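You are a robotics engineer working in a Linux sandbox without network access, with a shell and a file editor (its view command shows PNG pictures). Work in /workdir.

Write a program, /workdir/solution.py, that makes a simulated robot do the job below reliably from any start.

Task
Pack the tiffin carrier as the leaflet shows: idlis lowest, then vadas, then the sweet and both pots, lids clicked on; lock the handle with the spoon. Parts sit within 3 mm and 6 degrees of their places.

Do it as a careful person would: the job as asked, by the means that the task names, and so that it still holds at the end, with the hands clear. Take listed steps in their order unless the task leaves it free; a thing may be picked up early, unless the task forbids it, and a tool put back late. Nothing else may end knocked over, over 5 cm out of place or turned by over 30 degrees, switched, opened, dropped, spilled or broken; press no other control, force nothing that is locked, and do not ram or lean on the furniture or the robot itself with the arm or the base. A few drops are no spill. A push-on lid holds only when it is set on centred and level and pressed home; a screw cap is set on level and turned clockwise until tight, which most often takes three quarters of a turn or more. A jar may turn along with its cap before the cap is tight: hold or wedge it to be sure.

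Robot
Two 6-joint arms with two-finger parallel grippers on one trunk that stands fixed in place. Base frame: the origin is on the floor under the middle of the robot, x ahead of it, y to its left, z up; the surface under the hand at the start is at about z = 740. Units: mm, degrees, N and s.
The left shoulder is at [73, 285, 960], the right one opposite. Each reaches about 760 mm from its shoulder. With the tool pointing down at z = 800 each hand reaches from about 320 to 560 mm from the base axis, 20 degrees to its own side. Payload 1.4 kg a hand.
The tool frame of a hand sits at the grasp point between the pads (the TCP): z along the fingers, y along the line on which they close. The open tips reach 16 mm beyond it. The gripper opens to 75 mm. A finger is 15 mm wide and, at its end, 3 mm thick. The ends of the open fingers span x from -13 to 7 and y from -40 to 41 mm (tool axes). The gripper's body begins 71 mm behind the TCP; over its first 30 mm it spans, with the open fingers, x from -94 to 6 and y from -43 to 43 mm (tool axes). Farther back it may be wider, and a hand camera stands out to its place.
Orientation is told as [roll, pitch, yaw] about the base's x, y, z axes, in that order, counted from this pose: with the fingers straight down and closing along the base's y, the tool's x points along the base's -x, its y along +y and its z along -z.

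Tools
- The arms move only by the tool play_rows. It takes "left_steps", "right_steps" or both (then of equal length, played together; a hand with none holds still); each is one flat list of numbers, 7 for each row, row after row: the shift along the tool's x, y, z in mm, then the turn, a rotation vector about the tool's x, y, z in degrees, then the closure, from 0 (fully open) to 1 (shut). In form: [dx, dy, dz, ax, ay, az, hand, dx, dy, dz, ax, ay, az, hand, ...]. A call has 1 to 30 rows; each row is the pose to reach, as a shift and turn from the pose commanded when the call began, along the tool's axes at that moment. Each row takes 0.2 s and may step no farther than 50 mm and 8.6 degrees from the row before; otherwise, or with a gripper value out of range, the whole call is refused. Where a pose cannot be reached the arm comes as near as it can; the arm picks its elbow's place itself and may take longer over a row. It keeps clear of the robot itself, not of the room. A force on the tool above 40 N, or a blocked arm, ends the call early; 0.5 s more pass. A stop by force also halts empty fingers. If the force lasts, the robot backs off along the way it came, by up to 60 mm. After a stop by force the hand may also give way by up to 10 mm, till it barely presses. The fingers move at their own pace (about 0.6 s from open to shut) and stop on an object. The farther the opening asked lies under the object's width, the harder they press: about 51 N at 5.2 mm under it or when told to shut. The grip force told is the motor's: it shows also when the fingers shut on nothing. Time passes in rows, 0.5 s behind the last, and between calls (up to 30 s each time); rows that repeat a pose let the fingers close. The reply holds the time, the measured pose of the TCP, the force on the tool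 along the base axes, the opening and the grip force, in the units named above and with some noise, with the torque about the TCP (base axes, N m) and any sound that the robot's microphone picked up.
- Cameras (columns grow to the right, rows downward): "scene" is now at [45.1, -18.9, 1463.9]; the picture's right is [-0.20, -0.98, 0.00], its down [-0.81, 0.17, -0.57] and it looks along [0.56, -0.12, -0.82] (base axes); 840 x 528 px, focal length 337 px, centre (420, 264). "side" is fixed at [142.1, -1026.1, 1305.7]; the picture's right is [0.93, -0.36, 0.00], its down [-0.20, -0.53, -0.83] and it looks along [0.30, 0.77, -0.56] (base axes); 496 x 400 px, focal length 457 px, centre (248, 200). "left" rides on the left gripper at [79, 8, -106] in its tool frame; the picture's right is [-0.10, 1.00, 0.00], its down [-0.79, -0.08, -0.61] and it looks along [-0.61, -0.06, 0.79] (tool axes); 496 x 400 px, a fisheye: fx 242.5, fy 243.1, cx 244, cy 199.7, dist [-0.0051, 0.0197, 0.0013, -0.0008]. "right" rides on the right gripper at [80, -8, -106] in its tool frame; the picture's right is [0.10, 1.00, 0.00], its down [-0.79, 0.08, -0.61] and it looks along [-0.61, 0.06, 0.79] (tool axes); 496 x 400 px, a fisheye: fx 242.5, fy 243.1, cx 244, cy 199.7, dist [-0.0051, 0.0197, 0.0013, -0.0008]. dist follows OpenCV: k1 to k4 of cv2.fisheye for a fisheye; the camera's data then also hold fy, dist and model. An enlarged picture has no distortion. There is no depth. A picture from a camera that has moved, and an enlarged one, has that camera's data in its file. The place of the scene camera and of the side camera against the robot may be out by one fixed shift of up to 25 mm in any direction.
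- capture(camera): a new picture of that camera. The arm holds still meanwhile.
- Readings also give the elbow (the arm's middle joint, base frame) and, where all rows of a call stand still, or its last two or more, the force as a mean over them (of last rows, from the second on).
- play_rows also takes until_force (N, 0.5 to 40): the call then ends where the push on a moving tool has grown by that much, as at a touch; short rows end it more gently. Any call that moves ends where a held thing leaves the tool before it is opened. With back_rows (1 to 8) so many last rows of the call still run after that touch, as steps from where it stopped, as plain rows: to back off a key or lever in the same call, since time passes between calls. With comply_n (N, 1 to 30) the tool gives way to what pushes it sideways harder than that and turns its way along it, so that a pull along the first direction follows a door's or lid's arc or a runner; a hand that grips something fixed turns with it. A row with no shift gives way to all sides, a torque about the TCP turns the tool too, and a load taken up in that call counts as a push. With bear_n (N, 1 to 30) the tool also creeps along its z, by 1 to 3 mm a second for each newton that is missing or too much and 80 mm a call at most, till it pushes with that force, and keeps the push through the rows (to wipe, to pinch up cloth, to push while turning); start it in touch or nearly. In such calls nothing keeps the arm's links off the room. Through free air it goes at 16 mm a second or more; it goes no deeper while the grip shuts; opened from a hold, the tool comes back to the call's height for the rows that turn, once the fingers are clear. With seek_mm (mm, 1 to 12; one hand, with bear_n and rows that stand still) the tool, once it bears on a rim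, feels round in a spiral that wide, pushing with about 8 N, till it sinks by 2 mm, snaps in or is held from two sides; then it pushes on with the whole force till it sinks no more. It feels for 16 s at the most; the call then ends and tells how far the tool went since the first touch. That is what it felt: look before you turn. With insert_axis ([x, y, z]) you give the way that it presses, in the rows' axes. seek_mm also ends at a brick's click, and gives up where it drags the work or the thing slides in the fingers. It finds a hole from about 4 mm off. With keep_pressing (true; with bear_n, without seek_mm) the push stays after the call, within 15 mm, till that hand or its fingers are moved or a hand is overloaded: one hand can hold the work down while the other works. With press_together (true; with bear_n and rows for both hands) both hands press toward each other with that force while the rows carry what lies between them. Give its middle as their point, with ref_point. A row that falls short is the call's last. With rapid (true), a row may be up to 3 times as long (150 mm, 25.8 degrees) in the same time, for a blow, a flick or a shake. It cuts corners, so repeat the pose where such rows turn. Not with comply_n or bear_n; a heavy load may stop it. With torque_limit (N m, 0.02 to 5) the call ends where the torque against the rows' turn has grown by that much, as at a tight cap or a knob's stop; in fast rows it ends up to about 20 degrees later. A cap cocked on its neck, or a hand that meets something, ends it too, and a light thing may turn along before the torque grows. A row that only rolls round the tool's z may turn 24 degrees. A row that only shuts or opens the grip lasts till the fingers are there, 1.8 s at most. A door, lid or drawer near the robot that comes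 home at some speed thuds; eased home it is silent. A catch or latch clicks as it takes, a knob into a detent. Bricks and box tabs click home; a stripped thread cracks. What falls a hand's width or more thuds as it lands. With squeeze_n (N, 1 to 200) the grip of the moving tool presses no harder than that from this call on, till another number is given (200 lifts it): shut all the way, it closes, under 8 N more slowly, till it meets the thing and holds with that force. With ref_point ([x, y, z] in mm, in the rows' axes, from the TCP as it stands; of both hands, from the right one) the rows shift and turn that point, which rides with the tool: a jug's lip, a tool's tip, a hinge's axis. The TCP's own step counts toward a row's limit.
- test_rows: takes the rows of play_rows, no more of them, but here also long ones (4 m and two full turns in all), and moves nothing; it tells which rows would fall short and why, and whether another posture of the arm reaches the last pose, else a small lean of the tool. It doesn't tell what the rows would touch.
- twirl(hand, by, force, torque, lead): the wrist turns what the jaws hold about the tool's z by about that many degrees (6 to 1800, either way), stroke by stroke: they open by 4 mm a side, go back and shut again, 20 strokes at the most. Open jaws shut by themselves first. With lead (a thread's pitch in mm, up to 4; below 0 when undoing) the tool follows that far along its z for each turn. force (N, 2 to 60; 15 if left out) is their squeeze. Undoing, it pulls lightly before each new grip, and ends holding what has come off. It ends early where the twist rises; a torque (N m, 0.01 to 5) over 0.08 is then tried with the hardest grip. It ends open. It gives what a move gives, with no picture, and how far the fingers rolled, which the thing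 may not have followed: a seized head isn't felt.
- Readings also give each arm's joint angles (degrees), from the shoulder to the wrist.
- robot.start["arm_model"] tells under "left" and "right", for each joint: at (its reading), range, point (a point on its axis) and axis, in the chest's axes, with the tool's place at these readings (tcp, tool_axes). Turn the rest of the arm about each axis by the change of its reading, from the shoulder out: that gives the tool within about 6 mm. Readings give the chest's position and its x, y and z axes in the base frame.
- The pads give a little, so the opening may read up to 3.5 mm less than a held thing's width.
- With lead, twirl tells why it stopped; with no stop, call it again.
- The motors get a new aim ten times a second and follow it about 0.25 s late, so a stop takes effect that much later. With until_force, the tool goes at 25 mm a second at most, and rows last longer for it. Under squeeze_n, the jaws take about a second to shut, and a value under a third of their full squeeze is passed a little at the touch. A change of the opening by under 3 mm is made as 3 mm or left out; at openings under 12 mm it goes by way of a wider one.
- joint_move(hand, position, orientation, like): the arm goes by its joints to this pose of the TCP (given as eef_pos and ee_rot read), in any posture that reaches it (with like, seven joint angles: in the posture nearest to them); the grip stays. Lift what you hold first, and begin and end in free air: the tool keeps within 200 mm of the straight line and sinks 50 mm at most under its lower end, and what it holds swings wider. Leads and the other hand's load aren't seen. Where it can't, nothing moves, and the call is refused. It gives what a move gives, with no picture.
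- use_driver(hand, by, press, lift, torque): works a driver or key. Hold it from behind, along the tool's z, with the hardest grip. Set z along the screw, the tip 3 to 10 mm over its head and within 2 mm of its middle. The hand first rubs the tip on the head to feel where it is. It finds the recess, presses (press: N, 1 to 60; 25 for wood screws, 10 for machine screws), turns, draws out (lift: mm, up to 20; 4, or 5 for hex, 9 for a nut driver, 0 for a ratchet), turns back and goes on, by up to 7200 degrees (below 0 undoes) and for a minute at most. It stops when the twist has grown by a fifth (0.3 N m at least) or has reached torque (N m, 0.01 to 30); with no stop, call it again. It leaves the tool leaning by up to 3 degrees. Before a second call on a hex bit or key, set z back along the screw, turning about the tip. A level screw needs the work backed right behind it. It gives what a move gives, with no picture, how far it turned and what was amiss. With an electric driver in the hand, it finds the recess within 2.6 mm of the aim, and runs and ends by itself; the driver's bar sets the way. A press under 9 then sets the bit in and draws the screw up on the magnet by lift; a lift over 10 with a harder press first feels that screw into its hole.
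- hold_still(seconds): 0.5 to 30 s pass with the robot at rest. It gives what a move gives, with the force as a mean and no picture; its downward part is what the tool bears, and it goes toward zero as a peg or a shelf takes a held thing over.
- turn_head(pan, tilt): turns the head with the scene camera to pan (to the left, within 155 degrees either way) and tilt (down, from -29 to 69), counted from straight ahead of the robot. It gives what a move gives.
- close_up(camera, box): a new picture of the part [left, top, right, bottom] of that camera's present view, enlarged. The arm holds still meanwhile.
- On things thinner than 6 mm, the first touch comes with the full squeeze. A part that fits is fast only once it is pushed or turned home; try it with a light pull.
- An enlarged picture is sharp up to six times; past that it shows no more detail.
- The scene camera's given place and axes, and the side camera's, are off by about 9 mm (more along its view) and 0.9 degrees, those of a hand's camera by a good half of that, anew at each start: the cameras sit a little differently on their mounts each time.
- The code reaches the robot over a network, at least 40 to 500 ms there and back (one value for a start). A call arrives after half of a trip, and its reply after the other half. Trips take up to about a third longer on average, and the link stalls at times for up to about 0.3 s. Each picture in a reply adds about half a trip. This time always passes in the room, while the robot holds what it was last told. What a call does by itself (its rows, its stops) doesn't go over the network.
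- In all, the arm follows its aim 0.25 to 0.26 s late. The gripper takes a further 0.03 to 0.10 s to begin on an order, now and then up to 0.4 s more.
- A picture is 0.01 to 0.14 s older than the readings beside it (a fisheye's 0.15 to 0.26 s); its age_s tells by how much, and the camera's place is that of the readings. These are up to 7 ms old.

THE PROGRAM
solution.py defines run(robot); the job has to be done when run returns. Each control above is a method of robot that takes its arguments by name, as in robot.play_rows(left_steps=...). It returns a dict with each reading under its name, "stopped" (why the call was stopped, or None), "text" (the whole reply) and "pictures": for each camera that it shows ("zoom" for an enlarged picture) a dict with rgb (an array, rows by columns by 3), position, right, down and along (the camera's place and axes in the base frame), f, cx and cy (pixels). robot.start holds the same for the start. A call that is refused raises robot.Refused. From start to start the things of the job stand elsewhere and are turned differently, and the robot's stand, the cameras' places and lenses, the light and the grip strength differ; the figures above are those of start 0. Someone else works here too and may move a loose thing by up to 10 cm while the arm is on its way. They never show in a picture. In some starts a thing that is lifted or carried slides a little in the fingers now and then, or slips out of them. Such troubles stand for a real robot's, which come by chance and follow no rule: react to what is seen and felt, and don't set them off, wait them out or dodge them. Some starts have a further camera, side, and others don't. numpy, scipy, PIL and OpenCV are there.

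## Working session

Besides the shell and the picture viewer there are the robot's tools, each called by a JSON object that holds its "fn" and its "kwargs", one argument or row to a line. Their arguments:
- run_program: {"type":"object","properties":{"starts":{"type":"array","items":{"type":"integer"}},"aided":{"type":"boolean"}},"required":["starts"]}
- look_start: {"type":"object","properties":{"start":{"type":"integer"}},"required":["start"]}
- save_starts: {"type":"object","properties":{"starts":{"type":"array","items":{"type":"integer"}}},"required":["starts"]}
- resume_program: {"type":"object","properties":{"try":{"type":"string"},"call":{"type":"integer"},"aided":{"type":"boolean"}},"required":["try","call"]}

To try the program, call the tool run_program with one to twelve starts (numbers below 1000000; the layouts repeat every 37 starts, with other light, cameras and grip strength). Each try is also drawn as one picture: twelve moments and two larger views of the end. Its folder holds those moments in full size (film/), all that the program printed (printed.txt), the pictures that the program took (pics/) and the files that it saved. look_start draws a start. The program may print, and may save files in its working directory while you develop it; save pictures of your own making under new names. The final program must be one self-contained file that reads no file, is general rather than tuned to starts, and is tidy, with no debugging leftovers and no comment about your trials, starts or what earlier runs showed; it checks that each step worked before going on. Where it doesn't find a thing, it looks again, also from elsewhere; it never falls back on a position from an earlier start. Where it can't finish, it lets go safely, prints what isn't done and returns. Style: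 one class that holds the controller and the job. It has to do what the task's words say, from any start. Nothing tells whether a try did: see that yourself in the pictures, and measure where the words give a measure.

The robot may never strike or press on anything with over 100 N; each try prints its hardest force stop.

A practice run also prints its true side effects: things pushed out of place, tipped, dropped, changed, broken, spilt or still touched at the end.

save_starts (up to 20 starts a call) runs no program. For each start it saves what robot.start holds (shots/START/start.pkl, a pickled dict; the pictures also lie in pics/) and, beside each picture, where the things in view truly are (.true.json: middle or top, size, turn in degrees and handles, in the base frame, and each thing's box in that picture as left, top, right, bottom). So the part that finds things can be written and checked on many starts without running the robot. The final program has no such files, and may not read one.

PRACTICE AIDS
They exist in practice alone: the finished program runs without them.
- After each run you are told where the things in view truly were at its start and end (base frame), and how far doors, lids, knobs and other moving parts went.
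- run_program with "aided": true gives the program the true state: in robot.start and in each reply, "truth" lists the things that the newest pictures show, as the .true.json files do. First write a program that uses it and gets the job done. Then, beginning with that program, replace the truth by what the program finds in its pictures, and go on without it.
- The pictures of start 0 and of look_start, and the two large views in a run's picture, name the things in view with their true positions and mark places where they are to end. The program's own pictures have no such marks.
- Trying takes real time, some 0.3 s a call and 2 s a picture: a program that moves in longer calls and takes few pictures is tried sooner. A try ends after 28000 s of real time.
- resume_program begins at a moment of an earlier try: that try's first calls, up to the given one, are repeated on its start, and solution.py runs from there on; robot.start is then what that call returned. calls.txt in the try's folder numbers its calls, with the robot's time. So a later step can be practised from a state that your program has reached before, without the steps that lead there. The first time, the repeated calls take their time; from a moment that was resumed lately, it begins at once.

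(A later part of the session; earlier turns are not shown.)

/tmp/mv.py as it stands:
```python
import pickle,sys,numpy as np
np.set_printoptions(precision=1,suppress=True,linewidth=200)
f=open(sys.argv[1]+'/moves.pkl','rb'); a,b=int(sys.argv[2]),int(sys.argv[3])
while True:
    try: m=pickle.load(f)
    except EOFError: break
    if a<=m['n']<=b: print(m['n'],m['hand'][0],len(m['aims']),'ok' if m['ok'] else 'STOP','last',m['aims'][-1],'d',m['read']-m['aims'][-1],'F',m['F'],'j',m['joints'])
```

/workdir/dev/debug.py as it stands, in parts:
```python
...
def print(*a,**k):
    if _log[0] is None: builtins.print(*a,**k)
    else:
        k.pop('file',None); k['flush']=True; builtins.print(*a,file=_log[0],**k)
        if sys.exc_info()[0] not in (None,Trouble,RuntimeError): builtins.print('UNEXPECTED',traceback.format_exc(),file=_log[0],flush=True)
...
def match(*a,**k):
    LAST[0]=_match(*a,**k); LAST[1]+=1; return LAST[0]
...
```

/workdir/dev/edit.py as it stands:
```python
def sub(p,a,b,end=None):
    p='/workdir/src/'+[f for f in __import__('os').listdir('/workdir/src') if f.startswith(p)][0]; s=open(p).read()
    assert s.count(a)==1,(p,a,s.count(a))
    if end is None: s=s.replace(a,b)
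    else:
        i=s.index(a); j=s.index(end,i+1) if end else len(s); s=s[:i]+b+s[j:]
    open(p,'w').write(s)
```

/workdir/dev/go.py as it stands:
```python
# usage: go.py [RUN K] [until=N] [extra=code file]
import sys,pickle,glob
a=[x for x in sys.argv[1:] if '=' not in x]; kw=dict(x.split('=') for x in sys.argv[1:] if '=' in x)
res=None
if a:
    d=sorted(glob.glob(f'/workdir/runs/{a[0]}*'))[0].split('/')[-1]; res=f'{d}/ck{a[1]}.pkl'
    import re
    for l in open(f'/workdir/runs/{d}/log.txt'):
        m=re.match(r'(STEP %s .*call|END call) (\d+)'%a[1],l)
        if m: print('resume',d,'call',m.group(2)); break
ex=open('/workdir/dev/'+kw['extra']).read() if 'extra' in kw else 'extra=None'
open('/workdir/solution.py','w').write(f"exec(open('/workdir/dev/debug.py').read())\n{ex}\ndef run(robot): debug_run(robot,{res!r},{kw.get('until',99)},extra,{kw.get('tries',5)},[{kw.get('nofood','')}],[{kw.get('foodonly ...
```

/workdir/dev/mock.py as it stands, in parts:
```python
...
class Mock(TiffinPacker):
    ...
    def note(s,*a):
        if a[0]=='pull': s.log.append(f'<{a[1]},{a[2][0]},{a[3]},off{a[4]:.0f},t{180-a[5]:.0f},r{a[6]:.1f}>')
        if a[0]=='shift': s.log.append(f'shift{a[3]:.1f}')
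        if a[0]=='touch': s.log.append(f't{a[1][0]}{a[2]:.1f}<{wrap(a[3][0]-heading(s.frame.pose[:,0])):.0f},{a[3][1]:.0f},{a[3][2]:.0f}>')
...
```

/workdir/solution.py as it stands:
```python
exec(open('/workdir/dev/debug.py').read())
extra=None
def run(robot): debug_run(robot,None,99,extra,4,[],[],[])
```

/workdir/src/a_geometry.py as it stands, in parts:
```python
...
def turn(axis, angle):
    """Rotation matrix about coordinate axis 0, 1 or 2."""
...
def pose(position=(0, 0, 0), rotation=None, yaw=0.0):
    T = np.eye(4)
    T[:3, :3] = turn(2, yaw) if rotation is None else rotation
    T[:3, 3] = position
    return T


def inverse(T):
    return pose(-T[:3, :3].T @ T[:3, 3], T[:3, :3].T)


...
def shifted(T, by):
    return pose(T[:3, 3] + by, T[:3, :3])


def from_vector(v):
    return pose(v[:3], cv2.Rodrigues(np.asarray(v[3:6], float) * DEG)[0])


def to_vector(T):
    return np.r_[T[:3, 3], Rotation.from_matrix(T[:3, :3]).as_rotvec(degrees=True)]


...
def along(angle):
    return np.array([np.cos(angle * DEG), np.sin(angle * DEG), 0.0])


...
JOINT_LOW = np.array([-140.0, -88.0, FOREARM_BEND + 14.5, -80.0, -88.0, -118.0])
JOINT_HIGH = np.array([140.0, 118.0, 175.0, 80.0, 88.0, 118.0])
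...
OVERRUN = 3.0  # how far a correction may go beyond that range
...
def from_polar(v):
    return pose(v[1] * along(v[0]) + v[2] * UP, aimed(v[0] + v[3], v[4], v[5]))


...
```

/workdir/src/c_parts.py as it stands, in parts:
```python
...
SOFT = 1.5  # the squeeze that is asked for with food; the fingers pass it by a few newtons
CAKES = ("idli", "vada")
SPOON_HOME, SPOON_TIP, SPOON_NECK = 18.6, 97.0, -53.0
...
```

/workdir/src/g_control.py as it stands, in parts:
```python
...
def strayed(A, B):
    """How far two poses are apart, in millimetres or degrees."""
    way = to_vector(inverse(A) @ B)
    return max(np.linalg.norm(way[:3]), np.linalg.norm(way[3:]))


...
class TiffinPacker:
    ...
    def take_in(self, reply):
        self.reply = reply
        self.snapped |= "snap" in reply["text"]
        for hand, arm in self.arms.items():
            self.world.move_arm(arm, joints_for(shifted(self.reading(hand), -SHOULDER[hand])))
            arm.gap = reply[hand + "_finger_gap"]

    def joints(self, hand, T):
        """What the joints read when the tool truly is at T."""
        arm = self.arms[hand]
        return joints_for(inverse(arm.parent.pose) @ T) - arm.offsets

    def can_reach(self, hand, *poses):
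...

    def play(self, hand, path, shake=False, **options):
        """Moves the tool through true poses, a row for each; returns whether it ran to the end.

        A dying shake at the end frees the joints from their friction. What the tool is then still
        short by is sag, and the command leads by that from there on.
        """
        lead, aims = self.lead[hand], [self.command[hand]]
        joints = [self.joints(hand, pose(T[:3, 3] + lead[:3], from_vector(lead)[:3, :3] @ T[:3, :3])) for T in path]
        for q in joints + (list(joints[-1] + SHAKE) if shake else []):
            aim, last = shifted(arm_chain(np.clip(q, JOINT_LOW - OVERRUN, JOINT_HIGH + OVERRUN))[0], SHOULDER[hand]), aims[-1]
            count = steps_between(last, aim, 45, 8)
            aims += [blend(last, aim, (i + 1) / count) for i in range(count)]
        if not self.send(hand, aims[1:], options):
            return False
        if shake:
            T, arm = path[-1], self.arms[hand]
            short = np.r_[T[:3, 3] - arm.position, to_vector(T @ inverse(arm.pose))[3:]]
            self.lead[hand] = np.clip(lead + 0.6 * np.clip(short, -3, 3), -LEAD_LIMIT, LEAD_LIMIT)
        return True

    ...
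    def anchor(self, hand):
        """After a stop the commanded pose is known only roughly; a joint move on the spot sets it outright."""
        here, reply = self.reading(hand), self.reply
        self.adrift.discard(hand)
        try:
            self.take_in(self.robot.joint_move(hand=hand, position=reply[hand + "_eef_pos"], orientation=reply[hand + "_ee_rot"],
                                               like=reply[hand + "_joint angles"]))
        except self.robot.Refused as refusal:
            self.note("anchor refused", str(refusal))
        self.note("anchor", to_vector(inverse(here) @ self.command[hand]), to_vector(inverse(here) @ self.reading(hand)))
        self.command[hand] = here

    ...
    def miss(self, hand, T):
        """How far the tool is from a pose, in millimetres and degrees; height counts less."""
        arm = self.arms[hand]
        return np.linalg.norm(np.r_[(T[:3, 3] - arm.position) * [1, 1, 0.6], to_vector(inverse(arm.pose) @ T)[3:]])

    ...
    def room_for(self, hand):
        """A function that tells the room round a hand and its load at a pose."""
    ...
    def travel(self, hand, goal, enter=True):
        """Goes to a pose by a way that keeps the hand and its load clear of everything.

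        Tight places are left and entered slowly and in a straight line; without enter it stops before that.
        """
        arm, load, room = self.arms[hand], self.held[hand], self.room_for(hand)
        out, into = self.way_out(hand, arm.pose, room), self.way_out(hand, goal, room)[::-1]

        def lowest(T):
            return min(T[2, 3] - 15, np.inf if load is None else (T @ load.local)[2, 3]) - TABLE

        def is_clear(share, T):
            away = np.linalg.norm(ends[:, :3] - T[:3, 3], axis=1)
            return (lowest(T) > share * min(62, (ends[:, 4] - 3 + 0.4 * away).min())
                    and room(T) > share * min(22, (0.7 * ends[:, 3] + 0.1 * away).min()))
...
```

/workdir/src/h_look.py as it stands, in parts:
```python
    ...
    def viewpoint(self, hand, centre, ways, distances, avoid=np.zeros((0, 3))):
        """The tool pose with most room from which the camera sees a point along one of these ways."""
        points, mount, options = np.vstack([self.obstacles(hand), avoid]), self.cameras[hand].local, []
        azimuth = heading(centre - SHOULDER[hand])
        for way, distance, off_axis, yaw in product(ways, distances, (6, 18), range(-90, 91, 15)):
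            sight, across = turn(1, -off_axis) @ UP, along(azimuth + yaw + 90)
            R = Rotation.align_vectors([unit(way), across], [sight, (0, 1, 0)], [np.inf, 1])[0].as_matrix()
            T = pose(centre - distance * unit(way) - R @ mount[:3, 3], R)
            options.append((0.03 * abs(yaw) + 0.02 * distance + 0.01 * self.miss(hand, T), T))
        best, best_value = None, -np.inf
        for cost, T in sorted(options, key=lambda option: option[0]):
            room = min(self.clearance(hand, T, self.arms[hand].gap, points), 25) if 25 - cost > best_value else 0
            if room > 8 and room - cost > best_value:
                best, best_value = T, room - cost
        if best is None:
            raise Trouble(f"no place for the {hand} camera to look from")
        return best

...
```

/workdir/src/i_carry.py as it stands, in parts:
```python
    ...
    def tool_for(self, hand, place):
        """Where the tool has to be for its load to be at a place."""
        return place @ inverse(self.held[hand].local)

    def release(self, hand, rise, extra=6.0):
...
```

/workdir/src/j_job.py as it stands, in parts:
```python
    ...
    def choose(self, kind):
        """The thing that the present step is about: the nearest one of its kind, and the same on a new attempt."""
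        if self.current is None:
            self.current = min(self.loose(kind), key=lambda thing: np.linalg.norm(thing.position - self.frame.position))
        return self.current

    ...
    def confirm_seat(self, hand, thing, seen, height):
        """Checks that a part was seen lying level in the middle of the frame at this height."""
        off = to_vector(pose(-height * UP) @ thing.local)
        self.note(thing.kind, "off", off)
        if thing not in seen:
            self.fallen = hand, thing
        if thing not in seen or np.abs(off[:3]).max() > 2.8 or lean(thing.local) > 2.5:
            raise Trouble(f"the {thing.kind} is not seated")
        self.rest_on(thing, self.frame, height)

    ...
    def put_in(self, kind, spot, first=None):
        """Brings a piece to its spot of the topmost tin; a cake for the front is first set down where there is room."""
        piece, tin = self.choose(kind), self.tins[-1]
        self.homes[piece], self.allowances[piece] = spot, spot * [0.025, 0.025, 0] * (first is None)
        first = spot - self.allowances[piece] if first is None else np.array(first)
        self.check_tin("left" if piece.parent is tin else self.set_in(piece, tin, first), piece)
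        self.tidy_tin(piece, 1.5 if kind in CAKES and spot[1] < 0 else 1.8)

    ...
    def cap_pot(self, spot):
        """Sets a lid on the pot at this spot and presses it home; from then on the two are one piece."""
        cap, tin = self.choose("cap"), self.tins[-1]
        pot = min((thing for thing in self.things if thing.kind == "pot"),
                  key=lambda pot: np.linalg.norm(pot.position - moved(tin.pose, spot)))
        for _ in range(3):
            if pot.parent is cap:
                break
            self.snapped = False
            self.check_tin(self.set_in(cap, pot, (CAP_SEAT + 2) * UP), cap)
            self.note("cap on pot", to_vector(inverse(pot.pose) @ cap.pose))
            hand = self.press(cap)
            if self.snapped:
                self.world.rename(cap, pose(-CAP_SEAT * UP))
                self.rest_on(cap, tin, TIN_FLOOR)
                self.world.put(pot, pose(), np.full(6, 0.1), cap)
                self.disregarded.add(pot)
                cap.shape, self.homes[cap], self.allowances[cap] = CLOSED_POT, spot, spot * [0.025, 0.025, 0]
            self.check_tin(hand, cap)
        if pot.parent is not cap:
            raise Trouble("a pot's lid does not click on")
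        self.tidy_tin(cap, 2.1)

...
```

```bash
cd /workdir; for s in 2 41 14; do W=150 dev/lg 032_start$s 2 | grep -v -E "^TRUE|^#[0-9]+ (seat|push|pushed|slide error|press|taken True|spoon|wiggle|touch|shift|TEXT) " | sed -E 's/ real [0-9]+ cpu [0-9]+//; s/ room /\//; s/ at \[.*//; s/ tilt / /; s/ side /\//' | tr '\n' '|' | sed 's/|STEP/\nSTEP/g' | cut -c1-620; echo; grep "TRUE in frame" runs/032_start$s/log.txt | tail -1; done
```

```text
== 032_start2
STEP 2 the frame call 58 t 103|#58 TAKE laddoo0 right 38/0/20/29|#65 taken False|#65 TAKE laddoo0 right 26/0/22/28|#82 TAKE frame0 right 30/0/39/39
STEP 3 the tin for the idlis call 100 t 197|#100 TAKE tin1 right 32/0/39/13|#132 tin off [-0.21 1.27 -0.47 -0.34 0.10 -0.08]
STEP 4 the first idli call 132 t 271|#132 TAKE idli0 left 24/8/16/6|#143 STOP r5 the held thing lef|TROUBLE the idli slipped out of the fingers @ lift_clear/glide/play/send/send/check_hold|#144 RECOVER 1|#170 TAKE idli0 left 24/8/15/6|#211 off [11.92 27.67] [-0.00 -0.00]|#231 off [4.46 10.17] [0.53 0.81]|#248 off [-0.47 0.10] [1.24 0.49]
STEP 5 the second idli call 248 t 531|#248 TAKE idli1 left 32/-8/17/5|#280 off [-1.08 0.29] [-11.94 31.01] [0.00 -0.00]|#302 off [-1.19 0.25] [-3.51 10.21] [-0.37 0.90]|#322 off [-1.19 0.19] [0.59 1.14] [-0.11 1.38]
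STEP 6 the third idli call 322 t 714|#322 TAKE idli2 left 44/0/15/7|#353 off [-1.18 0.19] [-0.57 0.79] [-0.26 2.19] [0.00 0.75]|#374 off [-1.21 0.26] [-0.59 0.87] [0.05 0.29] [0.03 0.89]
STEP 7 the tin for the vadas call 374 t 842|#374 TAKE tin0 right 42/0/32/33|#395 TAKE tin0 right 12/0/29/18|#423 tin off [-0.65 0.78 -0.33 -0.36 0.14 0.80]
STEP 8 the first vada call 423 t 961|#423 TAKE vada2 left 30/8/14/6|#465 off [14.56 25.18] [-0.00 -0.00]|#484 off [7.38 9.91] [0.14 1.10]|#502 off [1.55 -1.37] [-0.28 0.53]|#518 off [0.81 -0.92] [0.32 0.28]
STEP 9 the second vada call 518 t 1199|#518 TAKE vada0 left 34/-8/17/6|#548 off [-10.91 29.05] [0.84 -0.94] [0.00 -0.00]|#568 off [-2.35 11.05] [0.79 -0.95] [-0.05 1.15]|#585 off [-1.49 1.01] [0.80 -0.98] [-0.79 1.71]
STEP 10 the third vada call 585 t 1358|#585 TAKE vada1 left 44/0/15/7|#618 off [-1.48 0.89] [-0.32 -2.04] [0.78 -1.00] [0.00 0.75]|#640 off [-1.41 0.82] [0.12 0.72] [0.79 -0.99] [0.06 1.11]
STEP 11 the top tin call 640 t 1484|#640 TAKE tin2 right 22/0/39/20|#672 tin off [-0.79 0.39 -0.81 -0.08 0.29 0.25]
STEP 12 the sweet call 672 t 1556|#672 TAKE laddoo0 right 44/0/15/8|#696 off [1.14 -1.08] [0.00 0.75]
STEP 13 the first pot call 696 t 1610|#696 TAKE pot0 right 40/0/14/9|#726 off [-0.21 0.11] [1.31 -1.02] [-0.65 -0.38]
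STEP 14 the second pot call 726 t 1679|#726 TAKE pot1 right 8/0/28/6|#753 off [-0.27 0.10] [-1.98 1.22] [1.20 -0.97] [0.65 -0.38]|#772 off [-0.27 0.09] [-1.00 0.87] [1.34 -1.04] [0.15 0.06]
STEP 15 the first pot's lid call 772 t 1772|#772 TAKE cap1 right 4/0/35/5|#800 cap on pot [-2.03 0.02 24.21 -0.00 -2.18 -174.88]|#815 off [-1.26 1.85] [-0.91 0.83] [1.35 -1.08] [-0.65 -0.38]|#836 off [-0.06 1.28] [-0.90 0.94] [1.17 -1.01] [-0.68 0.26]
STEP 16 the second pot's lid call 836 t 1916|#836 TAKE cap0 right 10/0/18/5|#861 cap on pot [1.00 0.23 24.58 0.19 -0.44 -9.87]|#869 off [-2.81 1.50] [-0.13 1.43] [1.08 -0.80] [0.65 -0.38]|#887 off [-1.40 1.22] [-0.11 1.34] [1.20 -0.94] [-0.05 0.23]
STEP 17 the carrier's lid call 887 t 2023|#887 pull lid right 80 0.00 140.00 0.64|#893 pull touch [4.71 -3.23 0.26] [0.9, -0.5, -0.1]|#894 pulled [-62.49 36.68 -8.83] [1.7, -0.6, 0.0]|#904 TAKE lid0 right 44/0/20/15|#941 lid off [-1.38 1.92 0.12 0.05 -0.29 160.31]
STEP 18 the handle call 941 t 2140|#941 TAKE handle0 right 20/0/39/28|#979 handle off [-0.45 -0.41 -0.54 0.15 -0.15 -0.28]
STEP 19 threading the spoon call 979 t 2214|#979 TAKE spoon0 right 0/0/8/39|#999 TAKE spoon0 right 34/0/19/22
STEP 20 pushing the spoon home call 1049 t 2360
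STEP 21 clearing the hands call 1064 t 2387|END call 1068 t 2406 real 3209|

   TRUE in frame: frame[0.0 0.0 93.0]y0t0 tin[-0.5 0.9 30.0]y0t0 tin[-0.5 0.9 122.0]y0t0 tin[-1.7 -1.0 76.0]y0t0 idli[-0.0 29.2 21.0]y28t0 vada[-1.9 30.4 66.0]y38t0 idli[25.2 -12.8 21.0]y24t0 vada[23.2 -15.2 66.0]y29t0 idli[-27.6 -14.3 21.0]y43t0 vada[-27.4 -16.5 66.0]y-20t0 pot[-27.3 -12.9 117.0]y7t0 pot[24.4 -13.4 117.0]y75t0 laddoo[-0.5 30.0 120.0]y-47t0 lid[-1.0 1.7 154.0]y-24t0 handle[0.0 0.0 191.0]y0t0 spoon[18.4 0.5 172.0]y0t0
== 032_start41
STEP 2 the frame call 59 t 96|#59 TAKE laddoo0 right 26/0/28/35|#77 TAKE frame0 right 15/0/28/39
STEP 3 the tin for the idlis call 95 t 173|#95 TAKE tin0 right 22/0/36/14|#121 tin off [0.28 0.44 -1.09 -0.34 -0.69 -0.03]
STEP 4 the first idli call 121 t 230|#121 TAKE idli1 left 26/8/17/5|#154 off [11.23 28.33] [-0.00 -0.00]|#177 off [2.68 8.03] [0.62 0.16]|#196 off [-1.28 -0.46] [0.64 0.20]
STEP 5 the second idli call 196 t 408|#196 TAKE idli2 left 30/-8/18/5|#232 off [-1.04 -0.92] [-10.22 33.14] [0.00 -0.00]|#255 off [-1.34 -0.36] [-2.31 10.35] [-0.04 0.91]|#276 off [-1.33 -0.28] [-0.88 1.62] [-0.81 1.68]|#295 off [-1.37 -0.27] [0.93 -0.84] [-0.20 1.46]
STEP 6 the third idli call 295 t 632|#295 TAKE idli0 left 44/0/17/7|#325 off [-1.09 -0.42] [-1.20 -0.70] [-0.10 -0.86] [0.00 0.75]
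STEP 7 the tin for the vadas call 325 t 704|#325 TAKE tin2 right 12/0/39/19|#355 tin off [-0.40 0.41 -0.54 -0.77 -0.74 -0.27]
STEP 8 the first vada call 355 t 769|#355 TAKE vada0 left 32/8/15/5|TROUBLE the vada does not go to its place @put_in/set_in/insert|#377 RECOVER 1|#407 TAKE vada0 left 34/8/29/5|#436 off [14.35 24.90] [-0.00 -0.00]|#455 off [6.15 9.37] [-0.02 1.15]|#472 off [0.37 -2.01] [0.02 -0.11]|#488 off [0.40 -2.07] [0.36 -0.12]|#502 off [-0.06 -1.72] [0.49 -0.79]
STEP 9 the second vada call 502 t 1077|#502 TAKE vada2 left 32/-8/17/6|#532 off [-0.01 -1.70] [-12.46 30.47] [0.00 -0.00]|#551 off [-0.12 -1.82] [-2.83 13.05] [-0.44 1.30]|#572 off [-0.11 -1.78] [-0.28 1.07] [-0.37 2.23]
STEP 10 the third vada call 572 t 1228|#572 TAKE vada1 left 44/0/15/7|#603 off [-0.05 -1.71] [0.77 -0.97] [-0.15 0.95] [0.00 0.75]
STEP 11 the top tin call 603 t 1299|#603 TAKE tin1 left 32/0/39/19|#637 tin off [-0.79 0.18 -0.69 -0.49 0.12 -0.16]
STEP 12 the sweet call 637 t 1370|#637 TAKE laddoo0 left 42/0/11/8|#669 off [-0.86 -0.21] [0.00 0.75]
STEP 13 the first pot call 669 t 1444|#669 TAKE pot1 right 42/0/26/9|#699 off [2.89 4.28] [-0.43 -0.22] [-0.65 -0.38]|#720 off [-0.75 1.14] [-0.41 -0.28] [-1.03 0.20]
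STEP 14 the second pot call 720 t 1552|#720 TAKE pot0 right 10/0/17/7|#746 off [-2.51 1.02] [-0.80 1.24] [-0.16 -0.44] [0.65 -0.38]|#763 off [-2.06 1.76] [-0.81 1.26] [-0.23 -0.37] [-0.38 0.51]|#781 off [-0.27 0.20] [-0.87 1.25] [-0.24 -0.42] [-0.52 0.61]
STEP 15 the first pot's lid call 781 t 1665|#781 TAKE cap1 right 38/0/15/5|#809 cap on pot [0.39 -0.55 23.97 -0.98 -0.08 -9.82]|#821 off [-1.84 1.94] [0.18 -0.14] [0.68 -1.04] [-0.65 -0.38]|#841 off [-0.02 0.87] [0.09 -0.10] [0.98 -1.24] [-0.66 0.06]
STEP 16 the second pot's lid call 841 t 1791|#841 TAKE cap0 right 6/0/29/5|#866 cap on pot [0.29 -0.17 24.45 -0.39 -0.80 -5.21]|#879 off [-0.59 0.88] [-0.08 0.87] [0.79 -1.12] [0.65 -0.38]
STEP 17 the carrier's lid call 879 t 1871|#879 TAKE lid0 right 44/0/20/14|#915 lid off [-1.64 0.40 -0.22 0.24 -0.27 160.12]
STEP 18 the handle call 915 t 1940|#915 TAKE handle0 right 20/0/39/29|#954 handle off [-2.20 0.55 -1.05 -0.08 -0.03 -0.76]
STEP 19 threading the spoon call 954 t 2010|#954 TAKE spoon0 right 0/0/8/39|#976 TAKE spoon0 right 34/0/19/3
STEP 20 pushing the spoon home call 1043 t 2184
STEP 21 clearing the hands call 1058 t 2211|END call 1062 t 2229 real 3064|

   TRUE in frame: frame[0.0 0.0 93.0]y0t0 tin[-0.6 0.8 30.0]y-0t0 tin[-2.2 -0.4 76.0]y0t0 tin[-1.4 0.2 122.0]y-1t0 idli[-0.9 30.2 21.0]y37t0 vada[-0.6 28.0 66.0]y-55t0 idli[26.2 -15.6 21.0]y37t0 vada[24.2 -14.6 66.0]y30t0 idli[-27.4 -15.0 21.0]y-80t0 vada[-27.1 -17.2 66.0]y-25t0 pot[-27.2 -13.6 117.0]y-84t0 pot[23.6 -13.8 117.0]y13t0 laddoo[-0.4 29.4 120.0]y19t0 lid[-1.4 0.2 154.0]y89t0 handle[0.0 0.0 191.0]y0t0 spoon[20.0 -0.3 172.0]y-1t0
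== 032_start14
STEP 2 the frame call 79 t 117|#79 TAKE pot1 right 18/0/20/39|#95 TAKE frame0 right 30/0/39/39
STEP 3 the tin for the idlis call 113 t 188|#113 TAKE tin0 right 42/0/13/33|#130 TAKE tin0 right 32/0/24/13|TROUBLE the frame is not where it was @stack_tin/insert/lower/watch|#143 RECOVER 1|#175 TAKE frame0 right 15/0/39/39|#194 TAKE tin0 right 22/0/24/14|#221 tin off [-0.49 -0.50 0.30 -0.19 -0.13 -0.17]
STEP 4 the first idli call 221 t 411|#221 TAKE idli1 left 28/8/15/6|#257 off [11.28 26.20] [-0.00 -0.00]|#279 off [3.23 6.87] [0.41 -0.08]|#299 off [0.46 0.15] [0.70 -0.09]
STEP 5 the second idli call 299 t 597|#299 TAKE idli0 left 32/-8/15/6|#329 off [-11.03 30.66] [1.10 -0.05] [0.00 -0.00]|#348 off [-2.74 9.34] [0.01 0.83] [-0.15 0.55]|#367 off [-1.11 1.82] [-0.01 0.93] [-0.64 1.27]|#386 off [-1.33 -0.83] [-0.13 0.78] [-1.10 0.56]
STEP 6 the third idli call 386 t 811|#386 TAKE idli2 left 44/0/16/7|#417 off [-1.23 -0.85] [0.22 0.79] [0.60 -3.48] [0.00 0.75]|#437 off [-1.29 -0.89] [0.11 0.74] [1.00 0.74] [0.50 1.12]
STEP 7 the tin for the vadas call 437 t 935|#437 TAKE tin2 right 22/0/39/14|#470 tin off [-1.10 0.22 -0.43 -0.22 0.06 0.13]
STEP 8 the first vada call 470 t 1008|#470 TAKE vada0 left 34/8/14/6|#501 off [13.68 26.27] [-0.00 -0.00]|#517 off [8.64 9.21] [0.57 0.95]|#533 off [3.15 -0.11] [1.20 1.40]|#548 off [1.19 0.15] [2.12 0.81]
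STEP 9 the second vada call 548 t 1197|#548 TAKE vada1 left 34/-8/15/6|#574 off [1.18 0.07] [-11.99 29.43] [0.00 -0.00]|#582 touched [0.81 -1.56 2.44] [0.2, -0.1, 6.9]|#583 dragged [-29.83 10.69 0.00] [-13.38 7.09 -0.00] 3.90 [4.7, -2.1, 3.4]|#584 dragged [-29.83 10.69 0.00] [-10.36 4.39 -0.00] 3.32 [1.5, -1.5, 3.5]|#585 dragged [-29.83 10.69 0.00] [-7.34 1.79 -0.00] 3.33 [1.7, -0.9, 3.1]|#586 dragged [-29.83 10.69 0.00] [-4.63 0.49 -0.00] 3.53 [2.8, -1.4, 2.1]|#587 dragged [-29.83 10.69 0.00] [-2.22 -0.61 -0.00] 3.13 [1.2, -0.2, 3.3]|#590 off [0.94 0.01] [-3.29 4.58] [0.00 -0.00]|#606 off [0.98 -0.04] [0.41 -0.1
STEP 10 the third vada call 606 t 1336|#606 TAKE vada2 left 44/-0/15/7|#637 off [1.08 -0.06] [0.52 -0.22] [0.18 -0.62] [0.00 0.75]
STEP 11 the top tin call 637 t 1407|#637 TAKE tin1 left 32/0/39/19|#640 taken False|#640 TAKE tin1 left 32/0/39/19|#668 tin off [0.37 0.06 -0.30 0.33 -0.15 -0.83]
STEP 12 the sweet call 668 t 1472|#668 TAKE laddoo0 left 44/0/17/8|#698 off [0.54 -1.19] [0.00 0.75]
STEP 13 the first pot call 698 t 1536|#698 TAKE pot1 right 42/0/30/9|#728 off [-1.16 0.23] [0.83 -1.39] [-0.65 -0.38]
STEP 14 the second pot call 728 t 1606|#728 TAKE pot0 right 8/0/35/7|#755 off [-1.47 0.20] [-1.12 0.20] [0.82 -1.44] [0.65 -0.38]
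STEP 15 the first pot's lid call 755 t 1665|#755 TAKE cap1 right 38/0/17/5|#781 cap on pot [0.02 -1.47 24.76 -0.99 -0.24 -0.40]|#792 off [-1.69 0.48] [-1.43 0.15] [1.22 -1.55] [-0.65 -0.38]
STEP 16 the second pot's lid call 792 t 1753|#792 TAKE cap0 right 14/0/39/5|#817 cap on pot [0.33 -1.60 24.86 0.74 -0.27 5.18]|#836 off [-3.42 1.50] [-1.57 0.38] [1.13 -1.46] [0.65 -0.38]|#854 off [-0.56 0.37] [-1.51 0.44] [0.92 -1.33] [0.37 -0.19]
STEP 17 the carrier's lid call 854 t 1874|#854 TAKE lid0 right 38/0/24/15|#865 STOP r12 the held thing lef|TROUBLE the lid slipped out of the fingers @ travel/travel/play/send/send/check_hold|#866 RECOVER 2|#893 TAKE lid0 right 26/0/39/16|#926 lid off [-1.37 0.82 -0.88 0.16 0.16 160.07]
STEP 18 the handle call 926 t 1989|#926 TAKE handle0 right 20/0/39/29|#962 handle off [-1.39 -0.24 -0.37 0.26 0.07 0.56]
STEP 19 threading the spoon call 962 t 2053|#962 TAKE spoon0 right 0/0/7/28|#983 TAKE spoon0 right 34/0/19/24|#995 STOP r7 the held thing lef|TROUBLE the spoon slipped out of the fingers @ travel/travel/play/send/send/check_hold|threading the spoon: the spoon slipped out of the fingers|#996 RECOVER 3|#1008 TAKE spoon0 right 34/0/20/25
STEP 20 pushing the spoon home call 1062 t 2240
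STEP 21 clearing the hands call 1076 t 2263|END call 1080 t 2279 real 3080|

   TRUE in frame: frame[0.0 0.0 93.0]y0t0 tin[-1.4 0.1 30.0]y0t0 tin[-1.4 0.1 76.0]y0t0 tin[-0.7 -0.7 122.0]y0t0 idli[-0.5 31.9 21.0]y10t0 vada[-2.0 29.1 66.0]y7t0 idli[23.3 -15.4 21.0]y-8t0 vada[24.7 -15.5 66.0]y-2t0 idli[-27.0 -14.9 21.0]y62t0 vada[-27.0 -14.9 66.0]y-38t0 pot[24.7 -15.5 117.0]y12t0 pot[-27.0 -14.9 117.0]y84t0 laddoo[0.1 28.3 120.0]y-81t0 lid[-1.4 0.1 154.0]y-70t0 handle[0.7 -0.7 191.0]y1t0 spoon[18.4 -1.0 172.0]y0t0
```

```bash
cd /workdir; for s in 2 41 14; do echo == $s; python - <<EOF
import re
step=None
for l in open('runs/032_start$s/log.txt'):
    m=re.match(r'STEP (\d+)',l)
    if m: step=m.group(1)
    if 'TRUE in frame' in l:
        T=sorted(re.findall(r'(?:tin|lid|handle)\[(\S+) (\S+) (\S+)\]',l),key=lambda t:float(t[2]))
        if step in ('3','6','7','10','11','14','15','16','17','18','19','20'): print(step,' '.join(f'({a},{b})' for a,b,c in T),end=' | ')
print()
EOF
done; awk '/^STEP 8/{on=1} /RECOVER/{exit} on' runs/032_start41/log.txt | cut -c1-200 | tail -22;  python /tmp/mv.py runs/032_start41 368 378
```

```text
== 2
3 (-0.5,0.9) | 6 (-0.5,0.9) | 7 (-0.5,0.9) (-0.5,0.9) | 10 (-0.0,0.0) (-1.7,-1.0) | 11 (-0.0,0.0) (-1.7,-1.0) (-0.5,0.9) | 14 (0.0,0.0) (-1.7,-1.0) (-0.5,0.9) | 15 (-0.5,0.9) (-1.7,-1.0) (-0.5,0.9) | 16 (-0.5,0.9) (-1.7,-1.0) (-0.5,0.9) | 17 (-0.5,0.9) (-1.7,-1.0) (-0.5,0.9) (-1.0,1.7) | 18 (-0.5,0.9) (-1.7,-1.0) (-0.5,0.9) (-1.0,1.7) (0.0,0.0) | 19 (-0.5,0.9) (-1.7,-1.0) (-0.5,0.9) (-1.0,1.7) (-0.0,0.0) | 20 (-0.5,0.9) (-1.7,-1.0) (-0.5,0.9) (-1.0,1.7) (0.0,0.0) | 
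== 41
3 (0.0,-0.0) | 6 (0.2,1.4) | 7 (0.2,1.4) (-0.6,0.8) | 10 (-0.0,0.0) (-0.8,-0.6) | 11 (-0.0,0.0) (-0.8,-0.6) (-0.0,0.0) | 14 (-0.0,0.0) (-0.8,-0.6) (-0.0,0.0) | 15 (-0.0,0.0) (-0.8,-0.6) (-1.4,0.3) | 16 (-0.6,0.8) (-1.4,0.3) (-1.4,0.3) | 17 (-0.6,0.8) (-1.4,0.3) (-1.4,0.3) (-1.4,0.3) | 18 (-0.6,0.8) (-1.4,0.3) (-1.4,0.3) (-1.4,0.3) (-0.0,0.0) | 19 (-0.6,0.8) (-1.6,-1.2) (-1.4,0.2) (-1.4,0.2) (0.0,0.0) | 20 (-0.6,0.8) (-2.2,-0.4) (-1.4,0.2) (-1.4,0.2) (0.0,0.0) | 
== 14
3  | 3 (-1.4,0.1) | 6 (-1.3,1.5) | 7 (-1.3,1.5) (-2.1,0.8) | 10 (-0.7,0.7) (-1.4,0.1) | 11 (-0.7,0.7) (-1.4,0.1) (0.0,0.0) | 14 (-0.7,0.7) (-1.4,0.1) (0.0,0.0) | 15 (-0.7,0.7) (-1.4,0.1) (0.0,0.0) | 16 (-1.4,0.1) (-1.4,0.1) (0.0,0.0) | 17 (-1.4,0.1) (-1.4,0.1) (0.0,0.0) | 17 (-1.4,0.1) (-1.4,0.1) (0.0,0.0) (-0.7,0.7) | 18 (-1.4,0.1) (-1.4,0.1) (0.0,0.0) (-0.7,0.7) (0.7,-0.7) | 19 (-1.4,0.1) (-1.4,0.1) (0.0,0.0) (-0.7,0.7) (0.7,-0.7) | 19 (-1.4,0.1) (-1.4,0.1) (-0.7,-0.7) (-1.4,0.1) (0.7,-0.7) | 20 (-1.4,0.1) (-1.4,0.1) (-0.7,-0.7) (-1.4,0.1) (0.7,-0.7) | 
STEP 8 the first vada call 355 t 769 real 1258 cpu 105
  #355 TAKE vada0 left tilt 32 side 8 room 15/5 at [330 -47 743]
      #357 travel right to [-85 255 50 0 16 0] miss 0.9
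      #358 gap left 64 {} -> 63.7 F 0.1
      #360 travel left to [-51 438 -163 -89 32 8] miss 3.1
      ~361 l vada0 ok2 sc 0.57 sh 1.00 su 0 ch [-0.1 0.3 0.1 0.1 -0.1 -0.2] pr [1.6 1.7 1.3]
      #362 reach left 8.5>0.6 in 1 off [-0.4 0.2 -0.7] lead [-0.1 -1.1 0.7 -0.3 -0.1 -0.1] F [0.0 0.4 0.4]
      ~363 l vada0 ok2 sc 0.51 sh 1.00 su 1 ch [0.0 -0.1 0.1 -0.0 -0.1 0.1] pr [0.9 0.6 0.8]
      #364 reach left 12.4>0.8 in 1 off [0.6 -0.1 -0.8] lead [0.2 -1.2 0.2 -0.2 -0.1 -0.1] F [0.0 -0.2 0.6]
      #365 gap left 0 {'squeeze_n': 1.5} -> 45.8 F 4.1
      ~367 l vada0 ok1 sc 0.74 sh 0.96 su 4 ch [1.0 0.1 -0.3 0.3 -2.8 -0.3] pr [1.6 0.9 1.1]
  #367 taken True in hand off [0.5 0.0 -1.1 0.0 -2.9 -0.2]
      #369 travel left to [-58 559 -85 33 29 8] miss 23.4
      ~370 l tin2 ok1 sc 0.76 sh 0.74 su 1 ch [1.3 -0.1 0.5 0.1 0.0 -0.1] pr [2.0 1.8 1.6]
      ~370 l vada0 ok1 sc 0.81 sh 0.96 su 1 ch [0.4 0.0 -0.3 0.0 -0.2 0.0] pr [1.1 0.2 0.7]
      #375 reach left 42.1>5.9 in 4 off [-3.6 2.7 -4.5] lead [0.2 -1.2 0.2 -0.2 -0.1 -0.1] F [0.0 -0.6 0.0]
      ~377 l vada0 ok1 sc 0.80 sh 0.96 su 0 ch [0.7 0.1 -0.5 0.0 -0.4 0.2] pr [2.3 2.1 2.2]
   TROUBLE the vada does not go to its place @ run/debug_run/attempt/put_in/set_in/insert
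the first vada: the vada does not go to its place
369 l 29 ok last [-63.8  61.6  29.6  71.9  23.7 -34.1] d [ 0.2  0.3 -0.7  0.5 -0.4  0.4] F [-0.2, 0.7, -0.7] j [63.6, 61.8, 0.0, 29.1, 72.3, 113.3, 33.7]
371 l 6 ok last [-62.7  72.3  25.3  76.9  23.3 -32.8] d [-0.3 -0.4 -1.3 -0.9 -0.1 -0.2] F [-0.5, -2.7, 1.3] j [63.0, 72.3, 0.0, 23.3, 76.3, 113.1, 33.1]
372 l 14 ok last [-62.6  72.3  25.3  76.9  23.3 -32.8] d [-0.3 -1.4  1.7 -2.6 -0.4 -0.1] F [-1.8, 1.5, 0.7] j [62.9, 71.0, 0.0, 26.7, 74.4, 113.0, 32.9]
373 l 15 ok last [-62.8  64.7  28.8  66.9  24.1 -32.9] d [ 0.1  0.3  0.2 -0.1 -0.1  0. ] F [1.9, -2.7, -0.4] j [62.7, 65.0, 0.0, 29.0, 66.7, 114.0, 32.9]
374 l 9 ok last [-62.8  70.3  25.3  74.4  23.7 -32.9] d [-0.  -0.5  2.  -1.  -0.1 -0.1] F [1.4, -0.5, 0.4] j [62.8, 69.6, 0.0, 27.7, 73.1, 113.6, 33.0]
375 l 14 ok last [-62.8  65.3  27.2  67.8  24.1 -32.7] d [ 0.1  0.4 -0.7  0.5  0.   0.1] F [0.0, -0.6, 0.0] j [62.6, 65.5, 0.0, 26.7, 68.1, 114.1, 32.5]
376 l 1 ok last [-62.7  67.3  25.3  70.8  24.1 -32.6] d [-0.2 -1.3  2.6 -1.4 -0.1  0.1] F [1.4, -2.6, 0.7] j [62.8, 66.2, 0.0, 27.3, 69.6, 114.1, 32.4]
378 l 2 ok last [-62.8  69.9  25.3  75.8  24.  -32.4] d [-0.1 -1.4  2.2 -1.3  0.1  0.2] F [1.5, -2.6, -0.6] j [63.0, 68.4, 0.0, 27.6, 74.5, 114.1, 32.2]
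```

```bash
cd /workdir; cat > /tmp/e2.py <<'EOF'
exec(open('/workdir/dev/edit.py').read())
sub('g','''    def play(self, hand, path''','''    def eased(self, hand, T, overrun=0.0):
        """A pose as it is or, if the arm is too short for it, with the tool leant outward and at last drawn in."""
        for step in range(100):
            q = self.joints(hand, T)
            if q[2] > JOINT_LOW[2] - overrun and q[3] < JOINT_HIGH[3] + overrun:
                break
            leant = pose(T[:3, 3], turn(2, q[0]) @ turn(1, -0.2) @ turn(2, -q[0]) @ T[:3, :3])
            T = leant if step < 35 or q[2] > JOINT_LOW[2] - overrun else shifted(T, -along(q[0]))
        return T

    def play(self, hand, path''')
sub('g','''        lead, aims = self.lead[hand], [self.command[hand]]
''','''        lead, aims, path = self.lead[hand], [self.command[hand]], [self.eased(hand, T) for T in path]
        led = [pose(T[:3, 3] + lead[:3], from_vector(lead)[:3, :3] @ T[:3, :3]) for T in path]
        joints = [self.joints(hand, self.eased(hand, T, OVERRUN - 1)) for T in led]
''',end='        for q in joints + ')
sub('g','''        arm = self.arms[hand]
        return np.linalg.norm(np.r_[(T[:3, 3] - arm.position) * [1, 1, 0.6], to_vector(inverse(arm.pose) @ T)[3:]])''',
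'''        arm = self.arms[hand]
        askew = to_vector(inverse(arm.pose) @ self.eased(hand, T))[3:]
        return np.linalg.norm(np.r_[(T[:3, 3] - arm.position) * [1, 1, 0.6], askew])''')
sub('g','''        arm, load, room = self.arms[hand], self.held[hand], self.room_for(hand)
''','''        arm, load, room, goal = self.arms[hand], self.held[hand], self.room_for(hand), self.eased(hand, goal)
''')
sub('h','''0.02 * distance + 0.01 * self.miss(hand, T), T))''','''0.02 * distance + 0.01 * strayed(self.arms[hand].pose, T), T))''')
sub('i','''        """Where the tool has to be for its load to be at a place."""
        return place @ inverse(self.held[hand].local)
''','''        """Where the tool has to be for its load to be at a place; food may hang a few degrees askew."""
        load = self.held[hand]
        askew = to_vector(self.grips[hand] @ load.local) * [0, 0, 0, 1, 1, 1] * (load.kind in FOOD)
        return place @ from_vector(askew * 5 / max(np.linalg.norm(askew), 5)) @ inverse(load.local)
''')
sub('c','''CAKES = ("idli", "vada")''','''CAKES, FOOD = ("idli", "vada"), ("idli", "vada", "laddoo", "pot")''')
sub('j','''np.abs(off[:3]).max() > 2.8 or lean''','''(np.abs(off[:3]) > [4, 4, 2.8]).any() or lean''')
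sub('j','''        piece, tin = self.choose(kind), self.tins[-1]
        self.homes[piece], self.allowances[piece] = spot,''','''        piece, tin = self.choose(kind), self.tins[-1]
        # A tin has a little play in the frame; half of that is made up for.
        spot = spot - np.clip(0.5 * tin.local[:3, 3], -0.7, 0.7) * [1, 1, 0]
        self.homes[piece], self.allowances[piece] = spot,''')
sub('j','''self.allowances[cap] = CLOSED_POT, spot, spot * [0.025, 0.025, 0]''','''self.allowances[cap] = CLOSED_POT, self.homes[pot], spot * [0.025, 0.025, 0]''')
sub('g','''        try:
            self.take_in(self.robot.joint_move(''','''        with suppress(self.robot.Refused):
            self.take_in(self.robot.joint_move(''')
sub('g','''        except self.robot.Refused as refusal:
            self.note("anchor refused", str(refusal))
''','')
EOF
python /tmp/e2.py; head -30 src/a_geometry.py; python -m pyflakes --version; python -m flake8 --version; python -m pylint --version
```

```text
"""Packs a three-tier tiffin carrier with two arms, in the order of its leaflet."""
from functools import cache, partial
from itertools import pairwise, product
from types import SimpleNamespace

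import cv2
import numpy as np
from scipy import ndimage
from scipy.sparse.csgraph import dijkstra
from scipy.spatial import ConvexHull, cKDTree
from scipy.spatial.distance import cdist
from scipy.spatial.transform import Rotation

cv2.setNumThreads(1)

DEG = np.pi / 180
UP = np.array([0.0, 0.0, 1.0])


# ---------------------------------------------------------------- rigid motions (mm, degrees)

def turn(axis, angle):
    """Rotation matrix about coordinate axis 0, 1 or 2."""
    i, j = (axis + 1) % 3, (axis + 2) % 3
    R = np.eye(3)
    R[i, i] = R[j, j] = np.cos(angle * DEG)
    R[j, i] = np.sin(angle * DEG)
    R[i, j] = -R[j, i]
    return R
python3.13: No module named pyflakes
python3.13: No module named flake8
python3.13: No module named pylint
```

```bash
cd /workdir; python - <<'EOF'
exec(open('/workdir/dev/edit.py').read())
sub('a','from functools import cache','from contextlib import suppress\nfrom functools import cache')
EOF
cat > dev/build.py <<'EOF'
# builds the self-contained solution (without the note calls) and lints it a little
import ast,glob,sys,re
src=''.join(open(f).read() for f in sorted(glob.glob('/workdir/src/*.py')))
lines=src.split('\n'); drop=set()
for n in ast.walk(ast.parse(src)):
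    if isinstance(n,ast.Expr) and isinstance(n.value,ast.Call) and getattr(n.value.func,'attr','')=='note': drop|=set(range(n.lineno,n.end_lineno+1))
    if isinstance(n,ast.FunctionDef) and n.name=='note': drop|=set(range(n.lineno,n.end_lineno+2))
out='\n'.join(l for i,l in enumerate(lines,1) if i not in drop)
tree=ast.parse(out); compile(out,'solution','exec')
loads={n.id for n in ast.walk(tree) if isinstance(n,ast.Name) and isinstance(n.ctx,ast.Load)}|{n.attr for n in ast.walk(tree) if isinstance(n,ast.Attribute) and isinstance(n.ctx,ast.Load)}
for n in ast.walk(tree):
    if isinstance(n,(ast.FunctionDef,ast.ClassDef)) and n.name not in loads and n.name not in('run','__init__'): print('unused def',n.name)
    if isinstance(n,ast.alias) and (n.asname or n.name) not in loads: print('unused import',n.name)
    if isinstance(n,ast.Attribute) and isinstance(n.ctx,ast.Store) and n.attr not in loads: print('unused attr',n.attr)
    if isinstance(n,ast.Name) and isinstance(n.ctx,ast.Store) and n.id not in loads and n.id!='_': print('unused name',n.id,n.lineno)
    if isinstance(n,ast.FunctionDef):
        L={m.id for m in ast.walk(n) if isinstance(m,ast.Name) and isinstance(m.ctx,ast.Load)}
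        for m in ast.walk(n):
            if isinstance(m,ast.Name) and isinstance(m.ctx,ast.Store) and m.id not in L and m.id!='_': print('unused local',n.name,m.id)
        for a in n.args.args:
            if a.arg not in L and a.arg!='self': print('unused arg',n.name,a.arg)
print(len(out.split('\n')),'lines; longest',max(map(len,out.split('\n'))),'; over 130:',sum(len(l)>130 for l in out.split('\n')))
open(sys.argv[1] if len(sys.argv)>1 else '/workdir/solution.py','w').write(out)
EOF
python dev/build.py /tmp/final.py; cat > /tmp/q.py <<'EOF'
exec(open('/workdir/dev/debug.py').read())
k,J=load('runs/032_start8/ckrec1.pkl')
for r in (550,557,565,580,600,640):
    T=shifted(from_polar([-50,r,-85,21,24,8]),SHOULDER['left']); t=time.time(); E=J.eased('left',T); print(J.joints('left',T),J.joints('left',E),to_vector(inverse(T)@E),f'{time.time()-t:.3f}')
EOF
python /tmp/q.py; (timeout 500 python dev/mock.py 9 > /tmp/mock9.txt 2>&1 &); timeout 400 python dev/mock.py 8; sleep 20; cat /tmp/mock9.txt
```

```text
2485 lines; longest 136 ; over 130: 3
[-54.61  60.97  35.43  60.75  15.89 -23.09] [-54.61  60.97  35.43  60.75  15.89 -23.09] [0. 0. 0. 0. 0. 0.] 0.001
[-54.55  66.23  25.18  65.74  15.87 -23.03] [-54.55  64.6   28.45  63.7   15.87 -23.04] [ 0.    0.    0.    0.16 -0.35 -0.12] 0.001
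[-54.49  72.04  13.83  71.26  15.85 -22.97] [-54.49  64.81  28.35  61.77  15.85 -22.99] [ 0.   -0.    0.    0.86 -1.91 -0.66] 0.003
[-54.38  72.53  13.83  70.74  15.82 -22.86] [-54.37  65.14  28.44  57.93  15.8  -22.91] [ 0.    0.    0.    2.19 -4.87 -1.67] 0.007
[-54.24  73.14  13.83  70.09  15.78 -22.72] [-54.22  65.1   28.9   56.07  15.75 -22.78] [11.57  6.63 -4.27  2.73 -6.1  -2.08] 0.012
[-53.99  74.24  13.83  68.91  15.7  -22.48] [-53.95  64.94  29.22  55.83  15.66 -22.51] [ 44.72  25.34 -16.55   2.7   -6.12  -2.07] 0.022
8 119s rows 3996 cap:r26/0(20,39) >[400,-280,0] frame:r30/0(39,39) >[370,-150,-121] tin:r22/0(19,14) idli:l24/8(14,6) idli:l30/-8(17,5) idli:l44/0(15,7) tin:r12/0(36,18) vada:l30/8(17,6) vada:l34/-8(19,6) vada:l44/0(13,7) tin:l32/0(24,19) laddoo:r44/0(18,8) pot:r42/0(28,9) pot:r8/0(39,6) cap:r38/0(17,5) tr10.0<46,8,0> shift7.3 cap:r10/0(18,5) tr10.0<136,8,0> shift3.6 lid:r32/0(18,17) handle:r20/0(39,28) spoon:r0/0(7,17) >[340,-480,-90] spoon:r34/0(19,31)
```

```bash
cd /workdir; cat /tmp/mock9.txt; python dev/go.py tries=4
```

```text
(no output)
```

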